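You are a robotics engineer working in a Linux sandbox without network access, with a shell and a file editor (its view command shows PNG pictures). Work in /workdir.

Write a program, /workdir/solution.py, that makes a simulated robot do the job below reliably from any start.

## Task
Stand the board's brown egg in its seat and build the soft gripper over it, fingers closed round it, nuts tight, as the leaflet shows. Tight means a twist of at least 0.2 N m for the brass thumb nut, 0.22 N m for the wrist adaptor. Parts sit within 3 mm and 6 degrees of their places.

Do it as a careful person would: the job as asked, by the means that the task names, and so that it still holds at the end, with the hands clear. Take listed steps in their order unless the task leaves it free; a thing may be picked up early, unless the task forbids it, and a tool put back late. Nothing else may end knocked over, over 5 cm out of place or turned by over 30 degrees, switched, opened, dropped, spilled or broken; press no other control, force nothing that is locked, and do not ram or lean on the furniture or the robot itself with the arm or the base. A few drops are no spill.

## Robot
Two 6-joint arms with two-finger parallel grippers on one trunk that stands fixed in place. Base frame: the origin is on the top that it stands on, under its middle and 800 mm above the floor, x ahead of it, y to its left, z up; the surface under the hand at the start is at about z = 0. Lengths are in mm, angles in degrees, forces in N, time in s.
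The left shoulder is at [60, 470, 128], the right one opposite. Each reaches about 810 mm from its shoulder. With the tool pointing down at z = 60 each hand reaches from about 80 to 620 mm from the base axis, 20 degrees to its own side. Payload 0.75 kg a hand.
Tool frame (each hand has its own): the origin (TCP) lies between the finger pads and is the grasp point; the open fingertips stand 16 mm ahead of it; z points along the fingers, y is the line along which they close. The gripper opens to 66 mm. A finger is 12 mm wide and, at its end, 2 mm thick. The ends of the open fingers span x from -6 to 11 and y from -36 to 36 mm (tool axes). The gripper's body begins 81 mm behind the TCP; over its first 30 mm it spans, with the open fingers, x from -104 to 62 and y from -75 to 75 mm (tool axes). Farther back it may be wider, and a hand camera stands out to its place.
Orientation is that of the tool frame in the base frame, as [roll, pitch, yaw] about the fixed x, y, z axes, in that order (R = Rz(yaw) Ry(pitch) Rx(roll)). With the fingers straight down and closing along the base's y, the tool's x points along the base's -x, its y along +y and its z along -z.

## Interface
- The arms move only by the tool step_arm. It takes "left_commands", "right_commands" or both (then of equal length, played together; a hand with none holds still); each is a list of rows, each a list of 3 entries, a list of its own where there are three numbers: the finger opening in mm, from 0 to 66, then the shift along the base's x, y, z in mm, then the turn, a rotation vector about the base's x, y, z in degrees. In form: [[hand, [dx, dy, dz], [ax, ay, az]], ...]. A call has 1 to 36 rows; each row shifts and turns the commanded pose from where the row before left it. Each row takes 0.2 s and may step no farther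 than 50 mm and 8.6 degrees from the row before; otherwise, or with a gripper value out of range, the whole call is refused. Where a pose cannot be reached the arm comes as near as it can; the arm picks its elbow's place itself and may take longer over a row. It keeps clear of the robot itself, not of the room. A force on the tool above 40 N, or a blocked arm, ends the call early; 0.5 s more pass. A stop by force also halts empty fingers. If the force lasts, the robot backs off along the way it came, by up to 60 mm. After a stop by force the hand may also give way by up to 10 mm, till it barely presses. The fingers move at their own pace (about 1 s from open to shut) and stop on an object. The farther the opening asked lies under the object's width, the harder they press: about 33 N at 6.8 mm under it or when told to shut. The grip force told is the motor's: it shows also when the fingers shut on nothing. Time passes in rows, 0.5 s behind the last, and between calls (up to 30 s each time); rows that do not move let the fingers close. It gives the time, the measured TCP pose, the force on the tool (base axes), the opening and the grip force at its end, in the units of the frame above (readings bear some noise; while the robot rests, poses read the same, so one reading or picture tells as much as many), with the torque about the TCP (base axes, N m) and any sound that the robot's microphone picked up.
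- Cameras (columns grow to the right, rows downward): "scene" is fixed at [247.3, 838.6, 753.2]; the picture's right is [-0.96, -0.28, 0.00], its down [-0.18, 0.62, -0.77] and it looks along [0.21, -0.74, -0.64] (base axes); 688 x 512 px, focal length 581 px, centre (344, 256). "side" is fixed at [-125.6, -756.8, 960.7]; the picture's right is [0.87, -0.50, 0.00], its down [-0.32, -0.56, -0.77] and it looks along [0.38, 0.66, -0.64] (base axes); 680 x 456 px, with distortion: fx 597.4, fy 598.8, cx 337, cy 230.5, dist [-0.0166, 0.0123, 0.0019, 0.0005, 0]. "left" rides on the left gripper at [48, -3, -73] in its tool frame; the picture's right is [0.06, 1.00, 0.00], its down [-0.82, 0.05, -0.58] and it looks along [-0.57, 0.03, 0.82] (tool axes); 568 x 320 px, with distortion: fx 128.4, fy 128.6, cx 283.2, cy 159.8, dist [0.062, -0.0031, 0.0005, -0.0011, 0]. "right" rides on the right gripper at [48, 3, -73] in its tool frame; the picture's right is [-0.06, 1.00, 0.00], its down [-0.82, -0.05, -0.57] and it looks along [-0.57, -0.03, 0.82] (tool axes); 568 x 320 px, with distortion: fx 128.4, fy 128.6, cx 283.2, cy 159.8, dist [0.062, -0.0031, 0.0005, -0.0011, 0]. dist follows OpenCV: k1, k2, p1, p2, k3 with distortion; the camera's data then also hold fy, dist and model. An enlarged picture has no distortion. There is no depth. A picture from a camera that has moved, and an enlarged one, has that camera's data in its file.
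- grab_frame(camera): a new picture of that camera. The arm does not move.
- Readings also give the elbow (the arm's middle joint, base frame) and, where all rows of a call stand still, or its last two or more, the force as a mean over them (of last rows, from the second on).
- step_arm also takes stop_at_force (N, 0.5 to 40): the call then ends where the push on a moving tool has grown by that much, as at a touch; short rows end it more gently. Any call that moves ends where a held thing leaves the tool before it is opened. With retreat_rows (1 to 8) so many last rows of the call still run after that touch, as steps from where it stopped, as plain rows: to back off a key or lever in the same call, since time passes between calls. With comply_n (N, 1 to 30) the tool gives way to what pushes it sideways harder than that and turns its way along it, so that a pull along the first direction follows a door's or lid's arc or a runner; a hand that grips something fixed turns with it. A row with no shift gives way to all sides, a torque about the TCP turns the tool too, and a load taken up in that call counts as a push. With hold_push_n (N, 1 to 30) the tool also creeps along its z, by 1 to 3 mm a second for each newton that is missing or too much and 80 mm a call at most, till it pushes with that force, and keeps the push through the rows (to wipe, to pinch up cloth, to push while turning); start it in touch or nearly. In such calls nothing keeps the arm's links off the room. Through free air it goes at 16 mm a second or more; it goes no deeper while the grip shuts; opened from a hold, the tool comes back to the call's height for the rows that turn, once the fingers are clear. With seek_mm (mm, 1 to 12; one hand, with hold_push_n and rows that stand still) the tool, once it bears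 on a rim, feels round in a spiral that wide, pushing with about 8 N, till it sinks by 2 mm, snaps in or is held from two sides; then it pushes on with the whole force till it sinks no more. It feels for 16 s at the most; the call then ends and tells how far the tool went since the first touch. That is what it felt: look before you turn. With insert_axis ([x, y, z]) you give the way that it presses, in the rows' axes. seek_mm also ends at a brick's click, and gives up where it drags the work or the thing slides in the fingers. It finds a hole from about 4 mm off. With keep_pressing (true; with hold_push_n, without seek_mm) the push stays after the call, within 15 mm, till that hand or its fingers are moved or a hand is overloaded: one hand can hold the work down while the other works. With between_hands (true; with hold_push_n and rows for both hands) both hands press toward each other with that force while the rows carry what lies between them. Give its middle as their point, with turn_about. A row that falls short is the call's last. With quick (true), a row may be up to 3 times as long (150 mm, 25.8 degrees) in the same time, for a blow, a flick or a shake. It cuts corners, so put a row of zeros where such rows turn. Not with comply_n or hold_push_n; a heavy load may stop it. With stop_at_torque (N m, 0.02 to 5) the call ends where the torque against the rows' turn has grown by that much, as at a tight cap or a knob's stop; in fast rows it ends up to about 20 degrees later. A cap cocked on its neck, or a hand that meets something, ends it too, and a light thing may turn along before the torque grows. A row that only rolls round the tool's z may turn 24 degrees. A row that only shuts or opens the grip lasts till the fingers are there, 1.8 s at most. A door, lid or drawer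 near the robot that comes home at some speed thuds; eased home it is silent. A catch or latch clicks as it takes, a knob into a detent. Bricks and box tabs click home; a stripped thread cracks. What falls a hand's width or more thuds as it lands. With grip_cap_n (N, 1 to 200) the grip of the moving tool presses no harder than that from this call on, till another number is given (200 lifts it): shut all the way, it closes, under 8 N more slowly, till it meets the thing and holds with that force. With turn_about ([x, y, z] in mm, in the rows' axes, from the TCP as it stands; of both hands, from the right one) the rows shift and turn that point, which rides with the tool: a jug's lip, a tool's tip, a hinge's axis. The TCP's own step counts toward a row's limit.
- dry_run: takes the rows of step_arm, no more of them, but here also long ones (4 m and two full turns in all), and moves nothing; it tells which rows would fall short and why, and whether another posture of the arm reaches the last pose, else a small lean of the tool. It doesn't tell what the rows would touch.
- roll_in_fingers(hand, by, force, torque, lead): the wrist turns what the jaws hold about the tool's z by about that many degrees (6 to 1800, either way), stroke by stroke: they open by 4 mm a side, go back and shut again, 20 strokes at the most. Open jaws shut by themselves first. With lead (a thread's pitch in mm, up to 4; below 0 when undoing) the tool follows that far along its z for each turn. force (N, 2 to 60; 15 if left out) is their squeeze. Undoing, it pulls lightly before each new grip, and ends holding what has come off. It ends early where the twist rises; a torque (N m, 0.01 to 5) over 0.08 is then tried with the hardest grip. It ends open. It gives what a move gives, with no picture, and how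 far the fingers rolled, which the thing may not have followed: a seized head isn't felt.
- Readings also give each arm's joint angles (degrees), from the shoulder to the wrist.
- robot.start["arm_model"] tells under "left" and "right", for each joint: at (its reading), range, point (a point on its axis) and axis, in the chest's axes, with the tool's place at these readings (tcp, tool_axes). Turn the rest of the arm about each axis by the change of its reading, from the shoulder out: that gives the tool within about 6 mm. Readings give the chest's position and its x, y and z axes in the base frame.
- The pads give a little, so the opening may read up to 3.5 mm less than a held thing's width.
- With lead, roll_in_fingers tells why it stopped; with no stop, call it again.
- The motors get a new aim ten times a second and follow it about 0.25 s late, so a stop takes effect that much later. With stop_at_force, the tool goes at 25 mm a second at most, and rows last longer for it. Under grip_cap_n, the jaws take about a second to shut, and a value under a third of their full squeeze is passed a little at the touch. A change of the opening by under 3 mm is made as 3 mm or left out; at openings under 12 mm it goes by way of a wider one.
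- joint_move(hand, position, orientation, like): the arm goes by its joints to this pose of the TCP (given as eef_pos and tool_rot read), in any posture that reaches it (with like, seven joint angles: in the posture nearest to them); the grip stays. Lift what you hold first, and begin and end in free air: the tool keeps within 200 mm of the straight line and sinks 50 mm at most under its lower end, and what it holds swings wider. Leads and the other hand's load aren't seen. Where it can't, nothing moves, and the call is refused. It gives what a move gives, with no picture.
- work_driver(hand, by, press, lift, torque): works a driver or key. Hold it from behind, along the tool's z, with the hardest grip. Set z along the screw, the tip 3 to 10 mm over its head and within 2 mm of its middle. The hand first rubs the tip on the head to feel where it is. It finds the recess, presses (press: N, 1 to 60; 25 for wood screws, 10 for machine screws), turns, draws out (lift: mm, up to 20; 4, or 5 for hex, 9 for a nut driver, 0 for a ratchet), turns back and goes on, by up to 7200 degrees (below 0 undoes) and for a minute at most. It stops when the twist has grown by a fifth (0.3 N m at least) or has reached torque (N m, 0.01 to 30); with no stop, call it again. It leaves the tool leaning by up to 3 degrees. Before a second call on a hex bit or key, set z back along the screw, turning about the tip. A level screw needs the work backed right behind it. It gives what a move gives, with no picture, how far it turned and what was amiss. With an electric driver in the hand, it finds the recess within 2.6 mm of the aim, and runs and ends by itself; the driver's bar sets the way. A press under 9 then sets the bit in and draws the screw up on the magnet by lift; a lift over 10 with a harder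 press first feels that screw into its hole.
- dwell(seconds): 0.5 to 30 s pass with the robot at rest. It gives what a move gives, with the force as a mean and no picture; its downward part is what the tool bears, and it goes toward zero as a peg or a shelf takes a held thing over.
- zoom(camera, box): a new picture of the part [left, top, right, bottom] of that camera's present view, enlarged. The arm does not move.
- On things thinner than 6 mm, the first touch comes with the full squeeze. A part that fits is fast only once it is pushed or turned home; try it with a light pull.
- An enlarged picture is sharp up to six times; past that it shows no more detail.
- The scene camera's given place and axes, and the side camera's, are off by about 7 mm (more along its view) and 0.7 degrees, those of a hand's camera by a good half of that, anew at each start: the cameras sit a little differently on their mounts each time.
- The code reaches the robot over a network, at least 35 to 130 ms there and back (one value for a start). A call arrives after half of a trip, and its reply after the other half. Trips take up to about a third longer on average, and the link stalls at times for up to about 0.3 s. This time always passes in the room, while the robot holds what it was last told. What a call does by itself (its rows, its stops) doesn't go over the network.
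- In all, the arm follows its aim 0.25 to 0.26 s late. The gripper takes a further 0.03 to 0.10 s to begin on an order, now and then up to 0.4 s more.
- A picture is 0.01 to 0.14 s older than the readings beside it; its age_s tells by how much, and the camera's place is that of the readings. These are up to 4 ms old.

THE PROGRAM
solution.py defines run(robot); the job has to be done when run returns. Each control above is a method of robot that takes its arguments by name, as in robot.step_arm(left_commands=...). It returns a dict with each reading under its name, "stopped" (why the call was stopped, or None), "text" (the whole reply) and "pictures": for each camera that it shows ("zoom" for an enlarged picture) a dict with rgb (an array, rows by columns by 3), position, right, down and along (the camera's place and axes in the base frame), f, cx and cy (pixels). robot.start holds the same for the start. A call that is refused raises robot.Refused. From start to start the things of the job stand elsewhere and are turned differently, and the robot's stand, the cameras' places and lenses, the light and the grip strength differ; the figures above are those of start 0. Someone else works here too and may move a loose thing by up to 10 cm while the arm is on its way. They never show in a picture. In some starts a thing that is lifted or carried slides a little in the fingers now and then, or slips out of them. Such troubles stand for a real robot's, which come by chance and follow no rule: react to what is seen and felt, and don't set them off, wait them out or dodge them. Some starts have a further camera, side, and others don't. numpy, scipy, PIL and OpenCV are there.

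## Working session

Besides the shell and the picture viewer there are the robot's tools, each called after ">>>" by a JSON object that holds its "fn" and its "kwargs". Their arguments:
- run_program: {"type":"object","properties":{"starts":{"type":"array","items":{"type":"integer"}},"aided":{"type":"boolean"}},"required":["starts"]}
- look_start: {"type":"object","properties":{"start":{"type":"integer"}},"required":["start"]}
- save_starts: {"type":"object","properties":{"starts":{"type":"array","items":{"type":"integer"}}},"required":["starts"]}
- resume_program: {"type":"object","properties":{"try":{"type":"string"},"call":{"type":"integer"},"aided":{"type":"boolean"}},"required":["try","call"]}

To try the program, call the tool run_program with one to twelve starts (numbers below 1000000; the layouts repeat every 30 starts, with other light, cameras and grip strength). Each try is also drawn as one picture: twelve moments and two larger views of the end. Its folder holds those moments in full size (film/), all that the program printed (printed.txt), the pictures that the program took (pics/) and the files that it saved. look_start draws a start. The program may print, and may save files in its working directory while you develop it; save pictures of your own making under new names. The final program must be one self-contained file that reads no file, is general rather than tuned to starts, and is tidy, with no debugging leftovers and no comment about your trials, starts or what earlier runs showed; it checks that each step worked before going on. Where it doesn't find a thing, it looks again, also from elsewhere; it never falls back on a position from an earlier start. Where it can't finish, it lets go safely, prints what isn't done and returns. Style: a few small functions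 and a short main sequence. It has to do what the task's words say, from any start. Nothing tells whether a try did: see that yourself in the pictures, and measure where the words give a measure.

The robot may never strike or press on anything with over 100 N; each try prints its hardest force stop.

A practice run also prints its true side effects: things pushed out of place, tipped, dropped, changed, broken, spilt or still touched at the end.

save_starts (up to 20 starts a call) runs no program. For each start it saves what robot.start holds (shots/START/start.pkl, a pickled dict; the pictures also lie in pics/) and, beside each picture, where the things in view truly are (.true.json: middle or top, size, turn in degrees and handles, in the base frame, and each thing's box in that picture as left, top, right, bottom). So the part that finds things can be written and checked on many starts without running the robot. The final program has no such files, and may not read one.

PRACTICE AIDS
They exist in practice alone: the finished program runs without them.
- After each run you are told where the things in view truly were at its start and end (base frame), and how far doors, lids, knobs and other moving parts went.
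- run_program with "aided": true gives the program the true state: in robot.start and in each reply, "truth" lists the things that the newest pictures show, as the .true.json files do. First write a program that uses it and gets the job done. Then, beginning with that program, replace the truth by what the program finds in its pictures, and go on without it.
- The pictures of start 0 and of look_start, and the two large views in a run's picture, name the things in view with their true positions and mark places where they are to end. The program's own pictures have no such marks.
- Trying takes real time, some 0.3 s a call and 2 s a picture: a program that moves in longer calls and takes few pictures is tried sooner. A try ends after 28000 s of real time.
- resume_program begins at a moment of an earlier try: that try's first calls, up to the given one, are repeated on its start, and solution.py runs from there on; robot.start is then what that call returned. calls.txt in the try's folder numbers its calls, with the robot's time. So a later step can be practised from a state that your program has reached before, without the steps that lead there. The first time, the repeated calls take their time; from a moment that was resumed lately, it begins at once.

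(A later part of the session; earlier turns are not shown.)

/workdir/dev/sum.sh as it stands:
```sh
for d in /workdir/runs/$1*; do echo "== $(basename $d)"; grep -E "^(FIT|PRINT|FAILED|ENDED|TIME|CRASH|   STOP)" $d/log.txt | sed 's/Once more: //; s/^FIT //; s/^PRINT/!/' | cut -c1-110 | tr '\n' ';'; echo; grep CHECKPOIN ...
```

>>> {"fn": "run_program", "kwargs": {"starts": [120,122,125,127,128,129], "aided": true}}

```text
start 120: the program ran to its end; ended at 735 s after 610 calls; force stops 0; side effects: none; picture: runs/048_start120/film.png
truly, at the start (base frame, mm): egg seat middle [219.0, 205.0, 18.0], turned 95.0 degrees; test egg middle [342.0, 362.0, 51.0], turned 94.0 degrees; gripper palm middle [490.0, 352.0, 52.0], turned -42.0 degrees; bellows finger middle [457.0, -44.0, 109.0], turned 0.0 degrees; seal ring middle [518.0, -156.0, 21.0], turned 102.0 degrees; bellows finger middle [457.0, -100.0, 109.0], turned 0.0 degrees; seal ring middle [413.0, -22.0, 28.0], turned 82.0 degrees; bellows finger middle [457.0, -156.0, 109.0], turned 0.0 degrees; seal ring middle [282.0, 184.0, 28.0], turned -9.0 degrees; air manifold middle [280.0, -65.0, 29.0], turned -90.0 degrees; brass thumb nut middle [347.0, 276.0, 30.0], turned -73.0 degrees; brass thumb nut middle [295.0, 284.0, 30.0], turned -174.0 degrees; brass thumb nut middle [263.0, 66.0, 30.0], turned -74.0 degrees; wrist adaptor middle [302.0, -194.0, 45.0], turned -32.0 degrees; inlet coupling middle [195.0, 256.0, 7.0], turned 111.0 degrees; trial stand middle [376.0, 100.0, 110.0], turned -90.0 degrees
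truly, at the end (base frame, mm): egg seat middle [360.0, 99.0, 49.0], turned -67.0 degrees; test egg middle [360.0, 99.0, 83.0], turned -83.0 degrees; gripper palm middle [373.0, 100.0, 203.0], turned -90.0 degrees; bellows finger middle [456.0, -45.0, 109.0], turned 0.0 degrees; seal ring middle [518.0, -157.0, 21.0], turned 102.0 degrees; bellows finger middle [456.0, -101.0, 109.0], turned 0.0 degrees; seal ring middle [413.0, -23.0, 28.0], turned 82.0 degrees; bellows finger middle [456.0, -157.0, 109.0], turned 0.0 degrees; seal ring middle [282.0, 183.0, 28.0], turned -9.0 degrees; air manifold middle [280.0, -66.0, 29.0], turned -90.0 degrees; brass thumb nut middle [325.0, 160.0, 197.0], turned -13.0 degrees; brass thumb nut middle [430.0, 99.0, 190.0], turned -116.0 degrees; brass thumb nut middle [263.0, 65.0, 30.0], turned -74.0 degrees; wrist adaptor middle [301.0, -195.0, 45.0], turned -32.0 degrees; inlet coupling middle [195.0, 256.0, 7.0], turned 111.0 degrees; left soft finger tip middle [305.0, -654.0, 108.0], turned to -0.0 degrees (shut 0.0, open 40.0)
truly, parts that move: left soft finger lower link turns from 0 (shut) to 40 (open) degrees: -0.1 at the start, -0.1 to -0.1 on the way, -0.1 at the end; left soft finger tip turns from 0 (shut) to 40 (open) degrees: -0 at the start, -0 to -0 on the way, -0 at the end; left soft finger upper link turns from 0 (shut) to 40 (open) degrees: -0.1 at the start, -0.1 to -0.1 on the way, -0.1 at the end

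start 122: the program ran to its end; ended at 762 s after 621 calls; force stops 0; side effects: none; picture: runs/048_start122/film.png
truly, at the start (base frame, mm): egg seat middle [343.0, 213.0, 37.0], turned 69.0 degrees; test egg middle [280.0, 208.0, 53.0], turned -90.0 degrees; gripper palm middle [483.0, 190.0, 52.0], turned 140.0 degrees; bellows finger middle [457.0, -194.0, 109.0], turned 0.0 degrees; seal ring middle [514.0, -186.0, 23.0], turned -37.0 degrees; bellows finger middle [457.0, -250.0, 109.0], turned 0.0 degrees; seal ring middle [397.0, -331.0, 28.0], turned -132.0 degrees; bellows finger middle [457.0, -306.0, 109.0], turned 0.0 degrees; seal ring middle [349.0, -184.0, 28.0], turned 4.0 degrees; air manifold middle [259.0, -206.0, 29.0], turned -90.0 degrees; brass thumb nut middle [275.0, -21.0, 30.0], turned 77.0 degrees; brass thumb nut middle [343.0, 150.0, 30.0], turned -90.0 degrees; brass thumb nut middle [267.0, 72.0, 30.0], turned 37.0 degrees; wrist adaptor middle [315.0, -340.0, 45.0], turned 14.0 degrees; inlet coupling middle [349.0, 56.0, 30.0], turned 166.0 degrees; trial stand middle [376.0, -50.0, 110.0], turned -90.0 degrees
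truly, at the end (base frame, mm): egg seat middle [366.0, -51.0, 49.0], turned 98.0 degrees; test egg middle [365.0, -51.0, 83.0], turned -138.0 degrees; gripper palm middle [359.0, -62.0, 203.0], turned 148.0 degrees; bellows finger middle [460.0, -193.0, 109.0], turned 0.0 degrees; seal ring middle [520.0, -187.0, 21.0], turned -93.0 degrees; bellows finger middle [460.0, -249.0, 109.0], turned 0.0 degrees; seal ring middle [400.0, -330.0, 28.0], turned -132.0 degrees; bellows finger middle [460.0, -305.0, 109.0], turned 0.0 degrees; seal ring middle [352.0, -183.0, 28.0], turned 4.0 degrees; air manifold middle [262.0, -205.0, 29.0], turned -90.0 degrees; brass thumb nut middle [436.0, -53.0, 190.0], turned 85.0 degrees; brass thumb nut middle [333.0, 11.0, 197.0], turned -151.0 degrees; brass thumb nut middle [270.0, 73.0, 30.0], turned 37.0 degrees; wrist adaptor middle [318.0, -339.0, 45.0], turned 14.0 degrees; inlet coupling middle [352.0, 57.0, 30.0], turned 166.0 degrees; small brown mushroom middle [328.0, 548.0, 20.0], turned 109.0 degrees

start 125: the program ran to its end; ended at 805 s after 670 calls; force stops 0; side effects: none; picture: runs/048_start125/film.png
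truly, at the start (base frame, mm): egg seat middle [489.0, 115.0, 37.0], turned -2.0 degrees; test egg middle [280.0, 258.0, 53.0], turned -90.0 degrees; gripper palm middle [475.0, 293.0, 52.0], turned 57.0 degrees; bellows finger middle [457.0, -144.0, 109.0], turned 0.0 degrees; seal ring middle [353.0, -178.0, 28.0], turned 26.0 degrees; bellows finger middle [457.0, -200.0, 109.0], turned 0.0 degrees; seal ring middle [406.0, -269.0, 28.0], turned -38.0 degrees; bellows finger middle [456.0, -256.0, 109.0], turned 0.0 degrees; seal ring middle [278.0, -26.0, 28.0], turned -33.0 degrees; air manifold middle [244.0, -172.0, 29.0], turned 122.0 degrees; brass thumb nut middle [196.0, 132.0, 8.0], turned 84.0 degrees; brass thumb nut middle [256.0, 11.0, 30.0], turned -87.0 degrees; brass thumb nut middle [326.0, 158.0, 30.0], turned 178.0 degrees; wrist adaptor middle [330.0, -268.0, 45.0], turned -90.0 degrees; inlet coupling middle [317.0, 208.0, 31.0], turned -173.0 degrees; trial stand middle [376.0, 0.0, 110.0], turned -90.0 degrees
truly, at the end (base frame, mm): egg seat middle [364.0, -2.0, 49.0], turned 59.0 degrees; test egg middle [364.0, -1.0, 83.0], turned -92.0 degrees; gripper palm middle [357.0, 11.0, 203.0], turned 31.0 degrees; bellows finger middle [458.0, -147.0, 109.0], turned 0.0 degrees; seal ring middle [354.0, -181.0, 28.0], turned 26.0 degrees; bellows finger middle [458.0, -203.0, 109.0], turned 0.0 degrees; seal ring middle [407.0, -272.0, 28.0], turned -38.0 degrees; bellows finger middle [458.0, -259.0, 109.0], turned 0.0 degrees; seal ring middle [279.0, -28.0, 28.0], turned -33.0 degrees; air manifold middle [221.0, -175.0, 21.0], turned 120.0 degrees; brass thumb nut middle [196.0, 132.0, 8.0], turned 84.0 degrees; brass thumb nut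 middle [328.0, 59.0, 197.0], turned -101.0 degrees; brass thumb nut middle [434.0, 0.0, 190.0], turned -166.0 degrees; wrist adaptor middle [331.0, -271.0, 45.0], turned -90.0 degrees; inlet coupling middle [318.0, 202.0, 30.0], turned -89.0 degrees; small brown mushroom middle [325.0, 474.0, 21.0], turned -50.0 degrees

start 127: the program ran to its end; ended at 752 s after 554 calls; force stops 0; side effects: none; picture: runs/048_start127/film.png
truly, at the start (base frame, mm): egg seat middle [268.0, 13.0, 37.0], turned 13.0 degrees; test egg middle [280.0, 358.0, 53.0], turned -90.0 degrees; gripper palm middle [467.0, 350.0, 52.0], turned -123.0 degrees; bellows finger middle [457.0, -44.0, 109.0], turned 0.0 degrees; seal ring middle [492.0, -4.0, 28.0], turned -45.0 degrees; bellows finger middle [457.0, -100.0, 109.0], turned 0.0 degrees; seal ring middle [297.0, -155.0, 28.0], turned -42.0 degrees; bellows finger middle [457.0, -156.0, 109.0], turned 0.0 degrees; seal ring middle [481.0, 157.0, 28.0], turned 62.0 degrees; air manifold middle [238.0, -75.0, 26.0], turned -8.0 degrees; brass thumb nut middle [333.0, 377.0, 30.0], turned 155.0 degrees; brass thumb nut middle [328.0, 225.0, 30.0], turned -103.0 degrees; brass thumb nut middle [363.0, -68.0, 30.0], turned 0.0 degrees; wrist adaptor middle [397.0, -174.0, 45.0], turned -119.0 degrees; inlet coupling middle [246.0, 64.0, 30.0], turned -152.0 degrees; trial stand middle [376.0, 100.0, 110.0], turned -90.0 degrees
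truly, at the end (base frame, mm): egg seat middle [361.0, 97.0, 49.0], turned 58.0 degrees; test egg middle [361.0, 99.0, 83.0], turned -60.0 degrees; gripper palm middle [354.0, 85.0, 203.0], turned 150.0 degrees; bellows finger middle [456.0, -47.0, 109.0], turned 0.0 degrees; seal ring middle [492.0, -7.0, 28.0], turned -45.0 degrees; bellows finger middle [456.0, -103.0, 109.0], turned 0.0 degrees; seal ring middle [297.0, -158.0, 28.0], turned -41.0 degrees; bellows finger middle [456.0, -159.0, 109.0], turned 0.0 degrees; seal ring middle [481.0, 154.0, 28.0], turned 62.0 degrees; air manifold middle [209.0, -77.0, 15.0], turned -28.0 degrees; brass thumb nut middle [430.0, 97.0, 190.0], turned 42.0 degrees; brass thumb nut middle [325.0, 158.0, 197.0], turned -72.0 degrees; brass thumb nut middle [363.0, -71.0, 30.0], turned 0.0 degrees; wrist adaptor middle [397.0, -177.0, 45.0], turned -119.0 degrees; inlet coupling middle [246.0, 61.0, 30.0], turned -153.0 degrees; left soft finger tip middle [305.0, -654.0, 108.0], turned to -0.0 degrees (shut 0.0, open 40.0)
truly, parts that move: left soft finger tip turns from 0 (shut) to 40 (open) degrees: -0 at the start, -0 to -0 on the way, -0 at the end

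start 128: the program ran to its end; ended at 965 s after 811 calls; force stops 0; side effects: none; picture: runs/048_start128/film.png
truly, at the start (base frame, mm): egg seat middle [439.0, 91.0, 37.0], turned -111.0 degrees; test egg middle [282.0, 318.0, 51.0], turned -35.0 degrees; gripper palm middle [398.0, 250.0, 52.0], turned -90.0 degrees; bellows finger middle [407.0, -94.0, 109.0], turned 0.0 degrees; seal ring middle [464.0, -138.0, 19.0], turned 145.0 degrees; bellows finger middle [407.0, -150.0, 109.0], turned 0.0 degrees; seal ring middle [423.0, 20.0, 28.0], turned -77.0 degrees; bellows finger middle [407.0, -206.0, 109.0], turned 0.0 degrees; seal ring middle [366.0, -151.0, 28.0], turned 17.0 degrees; air manifold middle [230.0, -115.0, 29.0], turned -90.0 degrees; brass thumb nut middle [391.0, 365.0, 27.0], turned 4.0 degrees; brass thumb nut middle [200.0, -24.0, 30.0], turned 14.0 degrees; brass thumb nut middle [451.0, -40.0, 30.0], turned 6.0 degrees; wrist adaptor middle [314.0, -139.0, 45.0], turned 178.0 degrees; inlet coupling middle [129.0, 162.0, 7.0], turned -60.0 degrees; trial stand middle [326.0, 50.0, 110.0], turned -90.0 degrees
truly, at the end (base frame, mm): egg seat middle [312.0, 47.0, 49.0], turned -3.0 degrees; test egg middle [313.0, 48.0, 83.0], turned 130.0 degrees; gripper palm middle [325.0, 47.0, 203.0], turned -89.0 degrees; bellows finger middle [407.0, -98.0, 109.0], turned 0.0 degrees; seal ring middle [464.0, -140.0, 19.0], turned 145.0 degrees; bellows finger middle [407.0, -154.0, 109.0], turned 0.0 degrees; seal ring middle [424.0, 16.0, 28.0], turned -77.0 degrees; bellows finger middle [407.0, -210.0, 109.0], turned 0.0 degrees; seal ring middle [367.0, -155.0, 28.0], turned 17.0 degrees; air manifold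 middle [231.0, -119.0, 29.0], turned -90.0 degrees; brass thumb nut middle [276.0, 107.0, 197.0], turned 152.0 degrees; brass thumb nut middle [382.0, 48.0, 190.0], turned -2.0 degrees; brass thumb nut middle [452.0, -44.0, 30.0], turned 6.0 degrees; wrist adaptor middle [315.0, -143.0, 45.0], turned 178.0 degrees; inlet coupling middle [129.0, 162.0, 7.0], turned -60.0 degrees; left soft finger tip middle [255.0, -704.0, 108.0], turned to -0.0 degrees (shut 0.0, open 40.0)
truly, parts that move: left soft finger tip turns from 0 (shut) to 40 (open) degrees: -0 at the start, -0 to -0 on the way, -0 at the end

start 129: the program ran to its end; ended at 921 s after 814 calls; force stops 0; side effects: none; picture: runs/048_start129/film.png
truly, at the start (base frame, mm): egg seat middle [497.0, -14.0, 37.0], turned -13.0 degrees; test egg middle [247.0, -4.0, 51.0], turned -173.0 degrees; gripper palm middle [458.0, 209.0, 52.0], turned 72.0 degrees; bellows finger middle [457.0, -144.0, 109.0], turned 0.0 degrees; seal ring middle [337.0, -318.0, 10.0], turned 58.0 degrees; bellows finger middle [457.0, -200.0, 109.0], turned 0.0 degrees; seal ring middle [414.0, -319.0, 10.0], turned -153.0 degrees; bellows finger middle [456.0, -256.0, 109.0], turned 0.0 degrees; seal ring middle [367.0, -256.0, 28.0], turned -93.0 degrees; air manifold middle [252.0, -162.0, 29.0], turned -37.0 degrees; brass thumb nut middle [262.0, -69.0, 30.0], turned -102.0 degrees; brass thumb nut middle [211.0, 76.0, 8.0], turned -6.0 degrees; brass thumb nut middle [263.0, 131.0, 30.0], turned -98.0 degrees; wrist adaptor middle [287.0, -287.0, 45.0], turned 71.0 degrees; inlet coupling middle [324.0, 131.0, 30.0], turned 154.0 degrees; trial stand middle [376.0, 0.0, 110.0],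 turned -90.0 degrees
truly, at the end (base frame, mm): egg seat middle [361.0, -2.0, 49.0], turned -58.0 degrees; test egg middle [361.0, -2.0, 83.0], turned -116.0 degrees; gripper palm middle [355.0, 8.0, 203.0], turned 30.0 degrees; bellows finger middle [457.0, -147.0, 109.0], turned 0.0 degrees; seal ring middle [337.0, -318.0, 10.0], turned 58.0 degrees; bellows finger middle [457.0, -203.0, 109.0], turned 0.0 degrees; seal ring middle [414.0, -319.0, 10.0], turned -153.0 degrees; bellows finger middle [456.0, -259.0, 109.0], turned 0.0 degrees; seal ring middle [367.0, -259.0, 28.0], turned -93.0 degrees; air manifold middle [252.0, -165.0, 29.0], turned -37.0 degrees; brass thumb nut middle [326.0, 58.0, 197.0], turned -116.0 degrees; brass thumb nut middle [211.0, 76.0, 8.0], turned -6.0 degrees; brass thumb nut middle [431.0, -3.0, 190.0], turned -85.0 degrees; wrist adaptor middle [287.0, -290.0, 45.0], turned 71.0 degrees; inlet coupling middle [324.0, 128.0, 30.0], turned 154.0 degrees; small brown mushroom middle [325.0, 474.0, 21.0], turned -50.0 degrees
truly, parts that move: egg box lid turns from 0 (shut) to 150 (open) degrees: -0 at the start, -0 to -0 on the way, -0 at the end
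```

```bash
cd /workdir; sh dev/sum.sh 048; for s in 120 122 125 127 128 129; do echo "== $s"; grep -E "^   (EGG|peek (before|dwell))|^    misfit|^(FIT|nestle|release)" runs/048_start$s/log.txt | awk '/^FIT egg/{f=1} f' | sed 's/doubt.*//; s/calls//; s/cpu.*//' | tr -s ' ' | tr '\n' ';' | cut -c1-1800; echo; done
```

```text
== 048_start120
seat 1;egg 1;palm 1;nut 1;nut 2;TIME UP;
CHECKPOINT 607 t 728 wall 1443 cpu 86 {'step_arm': [404, 1089, 625], 'grab_frame': [47, 32, 0], 'zoom': [153, 122, 0], 'dwell': [3, 79, 92]}
== 048_start122
seat 1;egg 1;palm 1;nut 1;nut 2;TIME UP;
CHECKPOINT 618 t 757 wall 1509 cpu 90 {'step_arm': [399, 1130, 654], 'grab_frame': [49, 34, 0], 'zoom': [167, 132, 0], 'dwell': [3, 77, 92]}
== 048_start125
seat 1;egg 1;palm 1;nut 1;nut 2;TIME UP;
CHECKPOINT 667 t 801 wall 1560 cpu 98 {'step_arm': [431, 1151, 697], 'grab_frame': [50, 37, 0], 'zoom': [183, 153, 0], 'dwell': [3, 76, 92]}
== 048_start127
seat 1;egg 1;palm 1;nut 1;nut 2;TIME UP;
CHECKPOINT 551 t 747 wall 1465 cpu 87 {'step_arm': [352, 1056, 643], 'grab_frame': [48, 39, 0], 'zoom': [148, 141, 0], 'dwell': [3, 91, 92]}
== 048_start128
seat 1;! 189 the seat does not go home.;egg 1;palm 1;nut 1;nut 2;TIME UP;
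CHECKPOINT 808 t 960 wall 2064 cpu 100 {'step_arm': [543, 1591, 856], 'grab_frame': [59, 50, 0], 'zoom': [203, 184, 0], 'dwell': [3, 89, 92]}
== 048_start129
seat 1;egg 1;! 196 the egg does not sit right.;palm 1;nut 1;nut 2;TIME UP;
CHECKPOINT 811 t 917 wall 1857 cpu 108 {'step_arm': [515, 1375, 813], 'grab_frame': [61, 44, 0], 'zoom': [232, 183, 0], 'dwell': [3, 93, 92]}
== 120
FIT egg 1; EGG 135 t 170 step_arm tilt 1 [338.0, 361.0, 82.0] 94.0; EGG 138 t 180 step_arm tilt 22 [348.0, 110.0, 298.0] -99.0; EGG 139 t 182 step_arm tilt 1 [364.0, 101.0, 123.0] -87.0; EGG 147 t 185 step_arm tilt 0 [359.0, 100.0, 87.0] -86.0; EGG 151 t 186 step_arm tilt 1 [358.0, 101.0, 88.0] -86.0; EGG 152 t 187 step_arm tilt 0 [361.0, 100.0, 91.0] -86.0; EGG 159 t 191 step_arm tilt 1 [360.0, 101.0, 89.0] -86.0; EGG 163 t 192 step_arm tilt 0 [360.0, 99.0, 91.0] -86.0; EGG 166 t 194 step_arm tilt 1 [360.0, 101.0, 89.0] -86.0; EGG 170 t 197 step_arm tilt 0 [359.0, 97.0, 88.0] -86.0; EGG 171 t 198 step_arm tilt 1 [359.0, 102.0, 89.0] -86.0; EGG 173 t 200 step_arm tilt 0 [362.0, 100.0, 86.0] -86.0; EGG 175 t 201 step_arm tilt 1 [360.0, 101.0, 83.0] -86.0;nestle 147-176 t 203 ;release 176-184 t 209 ; misfit 0.2 mm 0.5 deg [ 0.3 -0.3 -0. -0.3 -0.4 -0. ] ;FIT palm 1;release 274-280 t 295 ; misfit 0.7 mm 0.1 deg [-0.6 0.4 0.1 -0.1 0. -0.1] ;FIT nut 1;release 350-356 t 356 ; peek before 357 t 356 1; peek dwell 359 t 387 1; peek dwell 361 t 418 1; peek dwell 363 t 448 1; EGG 459 t 572 step_arm tilt 2 [360.0, 100.0, 83.0] -83.0; misfit 0.8 mm 1.4 deg [-0.7 0.3 -0.4 -0.7 1.2 -0. ] ;FIT nut 2; EGG 597 t 718 step_arm tilt 3 [360.0, 99.0, 83.0] -83.0;release 600-606 t 728 ; peek before 607 t 728 3;

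== 122
FIT egg 1; EGG 138 t 182 step_arm tilt 13 [272.0, 192.0, 76.0] -89.0; EGG 145 t 189 step_arm tilt 17 [349.0, -51.0, 100.0] -134.0; EGG 153 t 193 step_arm tilt 3 [360.0, -52.0, 84.0] -134.0; EGG 154 t 194 step_arm tilt 2 [358.0, -52.0, 85.0] -134.0; EGG 171 t 205 step_arm tilt 3 [359.0, -51.0, 91.0] -135.0; EGG 176 t 207 step_arm tilt 1 [360.0, -50.0, 83.0] -134.0;nestle 149-178 t 209 ;release 178-186 t 216 ; misfit 0.2 mm 1.2 deg [ 0.3 0.4 0.1 0.7 -0.9 0. ] ;FIT palm 1; EGG 245 t 273 step_arm tilt 2 [360.0, -50.0, 83.0] -134.0;release 246-252 t 278 ; misfit 0.5 mm 0.4 deg [ 0.2 0.3 0.3 0.1 -0. 0.4] ;FIT nut 1;release 309-315 t 346 ; peek before 316 t 346 2; peek dwell 318 t 377 2; peek dwell 320 t 407 2; peek dwell 322 t 438 2; EGG 382 t 504 step_arm tilt 3 [362.0, -51.0, 83.0] -135.0; EGG 408 t 533 step_arm tilt 4 [363.0, -51.0, 83.0] -136.0; EGG 431 t 560 step_arm tilt 5 [363.0, -51.0, 83.0] -136.0; misfit 1.1 mm 1.1 deg [ 0.4 -0.6 0.9 -1. -0.3 1.3] ;FIT nut 2;release 611-617 t 757 ; peek before 618 t 757 5;

== 125
FIT egg 1; EGG 134 t 188 step_arm tilt 2 [278.0, 263.0, 83.0] -89.0; EGG 137 t 194 step_arm tilt 1 [361.0, -2.0, 119.0] -89.0; EGG 145 t 198 step_arm tilt 2 [359.0, 1.0, 92.0] -90.0; EGG 150 t 200 step_arm tilt 3 [360.0, -1.0, 92.0] -90.0; EGG 151 t 201 step_arm tilt 2 [360.0, 0.0, 87.0] -90.0; EGG 155 t 204 step_arm tilt 3 [361.0, 0.0, 91.0] -90.0; EGG 158 t 206 step_arm tilt 2 [360.0, 0.0, 89.0] -90.0; EGG 182 t 222 step_arm tilt 3 [361.0, 0.0, 90.0] -90.0; EGG 183 t 222 step_arm tilt 2 [360.0, 1.0, 87.0] -90.0; EGG 186 t 225 step_arm tilt 1 [360.0, 2.0, 86.0] -90.0; EGG 188 t 227 step_arm tilt 0 [361.0, -2.0, 83.0] -90.0;nestle 145-188 t 227 ; EGG 189 t 228 step_arm tilt 1 [360.0, -1.0, 83.0] -90.0;release 188-194 t 232 ; misfit 0.3 mm 0.7 deg [ 0.3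 -0.4 0.2 -0.5 -0.5 -0. ] ;FIT palm 1;release 249-255 t 294 ; misfit 0.6 mm 0.5 deg [-0. 0.2 0.6 -0.4 -0. 0.3] ;FIT nut 1; EGG 325 t 352 step_arm tilt 2 [360.0, -1.0, 83.0] -90.0;release 328-334 t 361 ; peek before 335 t 361 2; peek dwell 337 t 392 2; peek dwell 339 t 422 2; peek dwell 341 t 453 2; EGG 470 t 606 step_arm tilt 3 [362.0, -2.0, 83.0] -91.0; EGG 527 t 671 step_arm tilt 4 [363.0, -1.0, 83.0] -91.0; EGG 586 t 729 step_arm tilt 5 [364.0, -1.0, 83.0] -91.0; misfit 0.2 mm 0.9 deg [ 0.3 -0.1 -0.1 -0.2 -0.8 -0.5] ;FIT nut 2; EGG 659 t 795 step_arm tilt 6 [364.0, -1.0, 83.0] -92.0;release 660-666 t 801 ; peek before 667 t 801 6;

== 127
FIT egg 1; EGG 131 t 207 step_arm tilt 2 [280.0, 355.0, 85.0] -89.0; EGG 134 t 212 step_arm tilt 3 [359.0, 97.0, 121.0] -60.0; EGG 146 t 218 step_arm tilt 4 [360.0, 101.0, 91.0] -60.0; EGG 154 t 225 step_arm tilt 3 [359.0, 100.0, 90.0] -60.0; EGG 161 t 229 step_arm tilt 2 [359.0, 100.0, 90.0] -60.0; EGG 173 t 237 step_arm tilt 3 [360.0, 100.0, 85.0] -60.0;nestle 142-175 t 240 ; EGG 176 t 241 step_arm tilt 4 [361.0, 99.0, 83.0] -61.0;release 175-181 t 245 ; misfit 0.3 mm 2.4 deg [ 0.6 -0.9 0.3 -2.2 -1. -0. ] ;FIT palm 1;release 243-249 t 314 ; misfit 0.9 mm 0.2 deg [-0.8 -0. -0.3 0.1 -0.1 -0.1] ;FIT nut 1;release 312-318 t 378 ; peek before 319 t 378 4; peek dwell 321 t 409 4; peek dwell 323 t 439 4; peek dwell 325 t 470 4; EGG 343 t 486 step_arm tilt 5 [360.0, 100.0, 83.0] -60.0; EGG 366 t 522 step_arm tilt 6 [361.0, 99.0, 83.0] -60.0; EGG 386 t 552 step_arm tilt 7 [361.0, 99.0, 83.0] -60.0; EGG 406 t 580 step_arm tilt 8 [361.0, 100.0, 83.0] -59.0; EGG 423 t 605 step_arm tilt 9 [361.0, 100.0, 83.0] -59.0; EGG 440 t 631 step_arm tilt 10 [361.0, 99.0, 83.0] -59.0; EGG 454 t 651 step_arm tilt 11 [361.0, 99.0, 83.0] -59.0; misfit 0.5 mm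 1.3 deg [-0.4 -0.2 -0.5 -0.8 1. -0.5] ;FIT nut 2;release 544-550 t 747 ; peek before 551 t 747 11;

== 128
FIT egg 1; EGG 328 t 397 step_arm tilt 1 [282.0, 317.0, 84.0] -35.0; EGG 339 t 409 step_arm tilt 2 [308.0, 49.0, 98.0] 131.0; EGG 357 t 420 step_arm tilt 3 [309.0, 49.0, 91.0] 131.0; EGG 359 t 422 step_arm tilt 2 [306.0, 50.0, 91.0] 131.0; EGG 364 t 426 step_arm tilt 1 [307.0, 48.0, 91.0] 130.0; EGG 365 t 427 step_arm tilt 2 [310.0, 49.0, 91.0] 130.0;nestle 340-374 t 434 ; EGG 375 t 435 step_arm tilt 3 [310.0, 49.0, 83.0] 130.0;release 374-382 t 441 ; misfit 0.3 mm 1.4 deg [-0.5 -0.2 -0.1 -0.4 1.4 0. ] ;FIT palm 1; EGG 453 t 503 step_arm tilt 4 [310.0, 49.0, 83.0] 130.0;release 456-462 t 512 ; misfit 0.7 mm 0.4 deg [ 0.2 -0.6 -0.1 -0. 0.2 0.3] ;FIT nut 1; EGG 532 t 570 step_arm tilt 5 [310.0, 49.0, 83.0] 130.0;release 533-539 t 576 ; peek before 540 t 576 5; peek dwell 542 t 606 5; peek dwell 544 t 637 5; peek dwell 546 t 668 5; EGG 583 t 709 step_arm tilt 6 [311.0, 49.0, 83.0] 130.0; EGG 599 t 728 step_arm tilt 7 [311.0, 49.0, 83.0] 130.0; EGG 622 t 758 step_arm tilt 8 [312.0, 48.0, 83.0] 130.0; EGG 642 t 786 step_arm tilt 9 [313.0, 47.0, 83.0] 130.0; EGG 660 t 810 step_arm tilt 10 [313.0, 47.0, 83.0] 129.0; EGG 670 t 823 step_arm tilt 11 [313.0, 47.0, 83.0] 129.0; EGG 695 t 852 step_arm tilt 12 [313.0, 47.0, 83.0] 129.0; misfit 0.6 mm 1.4 deg [-0.5 0.3 -0.4 -0.6 1.3 0.3] ;FIT nut 2;release 801-807 t 960 ; peek before 808 t 960 12;

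== 129
FIT egg 1; EGG 148 t 204 step_arm tilt 1 [244.0, -4.0, 75.0] -173.0; EGG 151 t 213 step_arm tilt 12 [232.0, -7.0, 224.0] -40.0; EGG 152 t 216 step_arm tilt 1 [356.0, -3.0, 128.0] -113.0; EGG 156 t 218 step_arm tilt 2 [359.0, -4.0, 101.0] -114.0; EGG 159 t 219 step_arm tilt 0 [363.0, -2.0, 95.0] -114.0; EGG 160 t 219 step_arm tilt 1 [361.0, -1.0, 88.0] -113.0; EGG 174 t 227 step_arm tilt 2 [364.0, -1.0, 83.0] -114.0;nestle 160-175 t 228 ; EGG 176 t 229 step_arm tilt 6 [360.0, -1.0, 83.0] -114.0;release 175-183 t 235 ; misfit 0.6 mm 5.1 deg [ 2. 0.3 -0. 0.6 -5.1 0. ] ; EGG 230 t 280 step_arm tilt 1 [361.0, 0.0, 83.0] -114.0; EGG 240 t 286 step_arm tilt 0 [361.0, -1.0, 89.0] -114.0; EGG 241 t 286 step_arm tilt 1 [360.0, -1.0, 84.0] -113.0;nestle 226-243 t 289 ;release 243-249 t 294 ; misfit 0.4 mm 1.0 deg [ 0.2 0.7 0.3 0.9 -0.4 0. ] ;FIT palm 1;release 307-313 t 354 ; misfit 0.7 mm 0.2 deg [ 0.1 0.6 -0.2 0.1 -0.1 0.1] ;FIT nut 1;release 363-369 t 406 ; peek before 370 t 406 1; peek dwell 372 t 437 1; peek dwell 374 t 468 1; peek dwell 376 t 498 1; EGG 447 t 572 step_arm tilt 2 [361.0, -1.0, 83.0] -114.0; EGG 505 t 633 step_arm tilt 3 [361.0, -2.0, 83.0] -114.0; EGG 531 t 659 zoom tilt 4 [361.0, -2.0, 83.0] -115.0; EGG 564 t 693 step_arm tilt 5 [362.0, -3.0, 83.0] -115.0; misfit 0.4 mm 2.3 deg [ 0.3 0.3 -0. -1.1 -2. -0.1] ;FIT nut 2;release 804-810 t 917 ; peek before 811 t 917 5;
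```

```bash
cd /workdir; cp -r src src_4; ls; wc -l src/*; cat dev/config.py; cat dev/r_job.py
```

```text
build.py
dev
lay.py
pics
runs
sheet.py
shots
solution.py
src
src_0
src_1
src_2
src_3
src_4
start0
   134 src/a_geometry.py
   245 src/b_shapes.py
   258 src/c_vision.py
    86 src/d_belief.py
   255 src/e_arm.py
    95 src/f_space.py
   275 src/g_cell.py
   221 src/h_parts.py
   525 src/i_handling.py
   140 src/j_job.py
  2234 total
LIMIT = 1000
def peek(tag):
    c = _G['CELL']
    for camera in c.fixed:
        c.snap(camera, move(c.stand.world(), 60 * Z), 60); th = c.robot.last.get('truth') or []
        th = th.get('things', []) if isinstance(th, dict) else th
        if any(t.get('name') == 'test egg' for t in th): break
    log('   peek', tag, c.robot.n, 't %.0f' % c.robot.time, _G.get('_TILT'))
_stroke, _regrip, _screw0 = stroke, regrip, screw
def stroke(*a):
    r = _stroke(*a); peek('stroke'); return r
def regrip(*a):
    r = _regrip(*a); peek('regrip'); return r
def screw(c, *a):
    peek('before')
    if not _G.get('_WAITED'):
        _G['_WAITED'] = 1
        for k in range(3): c.robot.dwell(seconds=30); peek('dwell')
        return _screw0(c, *a)
    raise TimeUp
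VERBOSE = 1; TRIES = 4; SKIP = (); LIMIT = 9999
START = int(''.join(ch for ch in os.getcwd().split('/')[-1].replace('mock', 'start').split('start')[-1].split('_')[0] if ch.isdigit()) or 0)
exec(open('/workdir/dev/config.py').read())
class TimeUp(BaseException): pass
_print = print
def print(*a):
    import traceback
    log('PRINT', _G['_ROBOT'].n, *a)
    if sys.exc_info()[0] not in (None, Setback): log('CRASH', traceback.format_exc())
    elif sys.exc_info()[0]: log('    at', ' > '.join(f.name for f in traceback.extract_tb(sys.exc_info()[2]) if f.name not in ('g', 'spy') and f.name[0] != '_')); log_truth(CELL, 'setback')
_fit2 = fit
def fit(cell, name, base, *a, **k):
    if base is None: return
    try: return _fit2(cell, name, base, *a, **k)
    except Setback as e:
        log('FAILED', e); raise
_play = Arm.play
def _limited(s, *a, **k):
    if s.robot.time > _G.setdefault('T0', s.robot.time) + LIMIT: raise TimeUp
    r = _play(s, *a, **k)
    if r and 'seek_mm' not in k and 'stop_at_torque' not in k: log('   STOP', s.robot.n, r[:200])
    return r
Arm.play = _limited
def run(robot):
    try:
        c, _ = start(robot); build(c)
    except TimeUp: log('TIME UP')
    except Setback as e: log('ENDED', e)
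    except Exception:
        import traceback; log('CRASH', traceback.format_exc())
    checkpoint(CELL); _G['LIMIT'] = 99999
    withdraw(CELL)
    for camera in CELL.fixed: CELL.snap(camera); log_truth(CELL, 'end')
```

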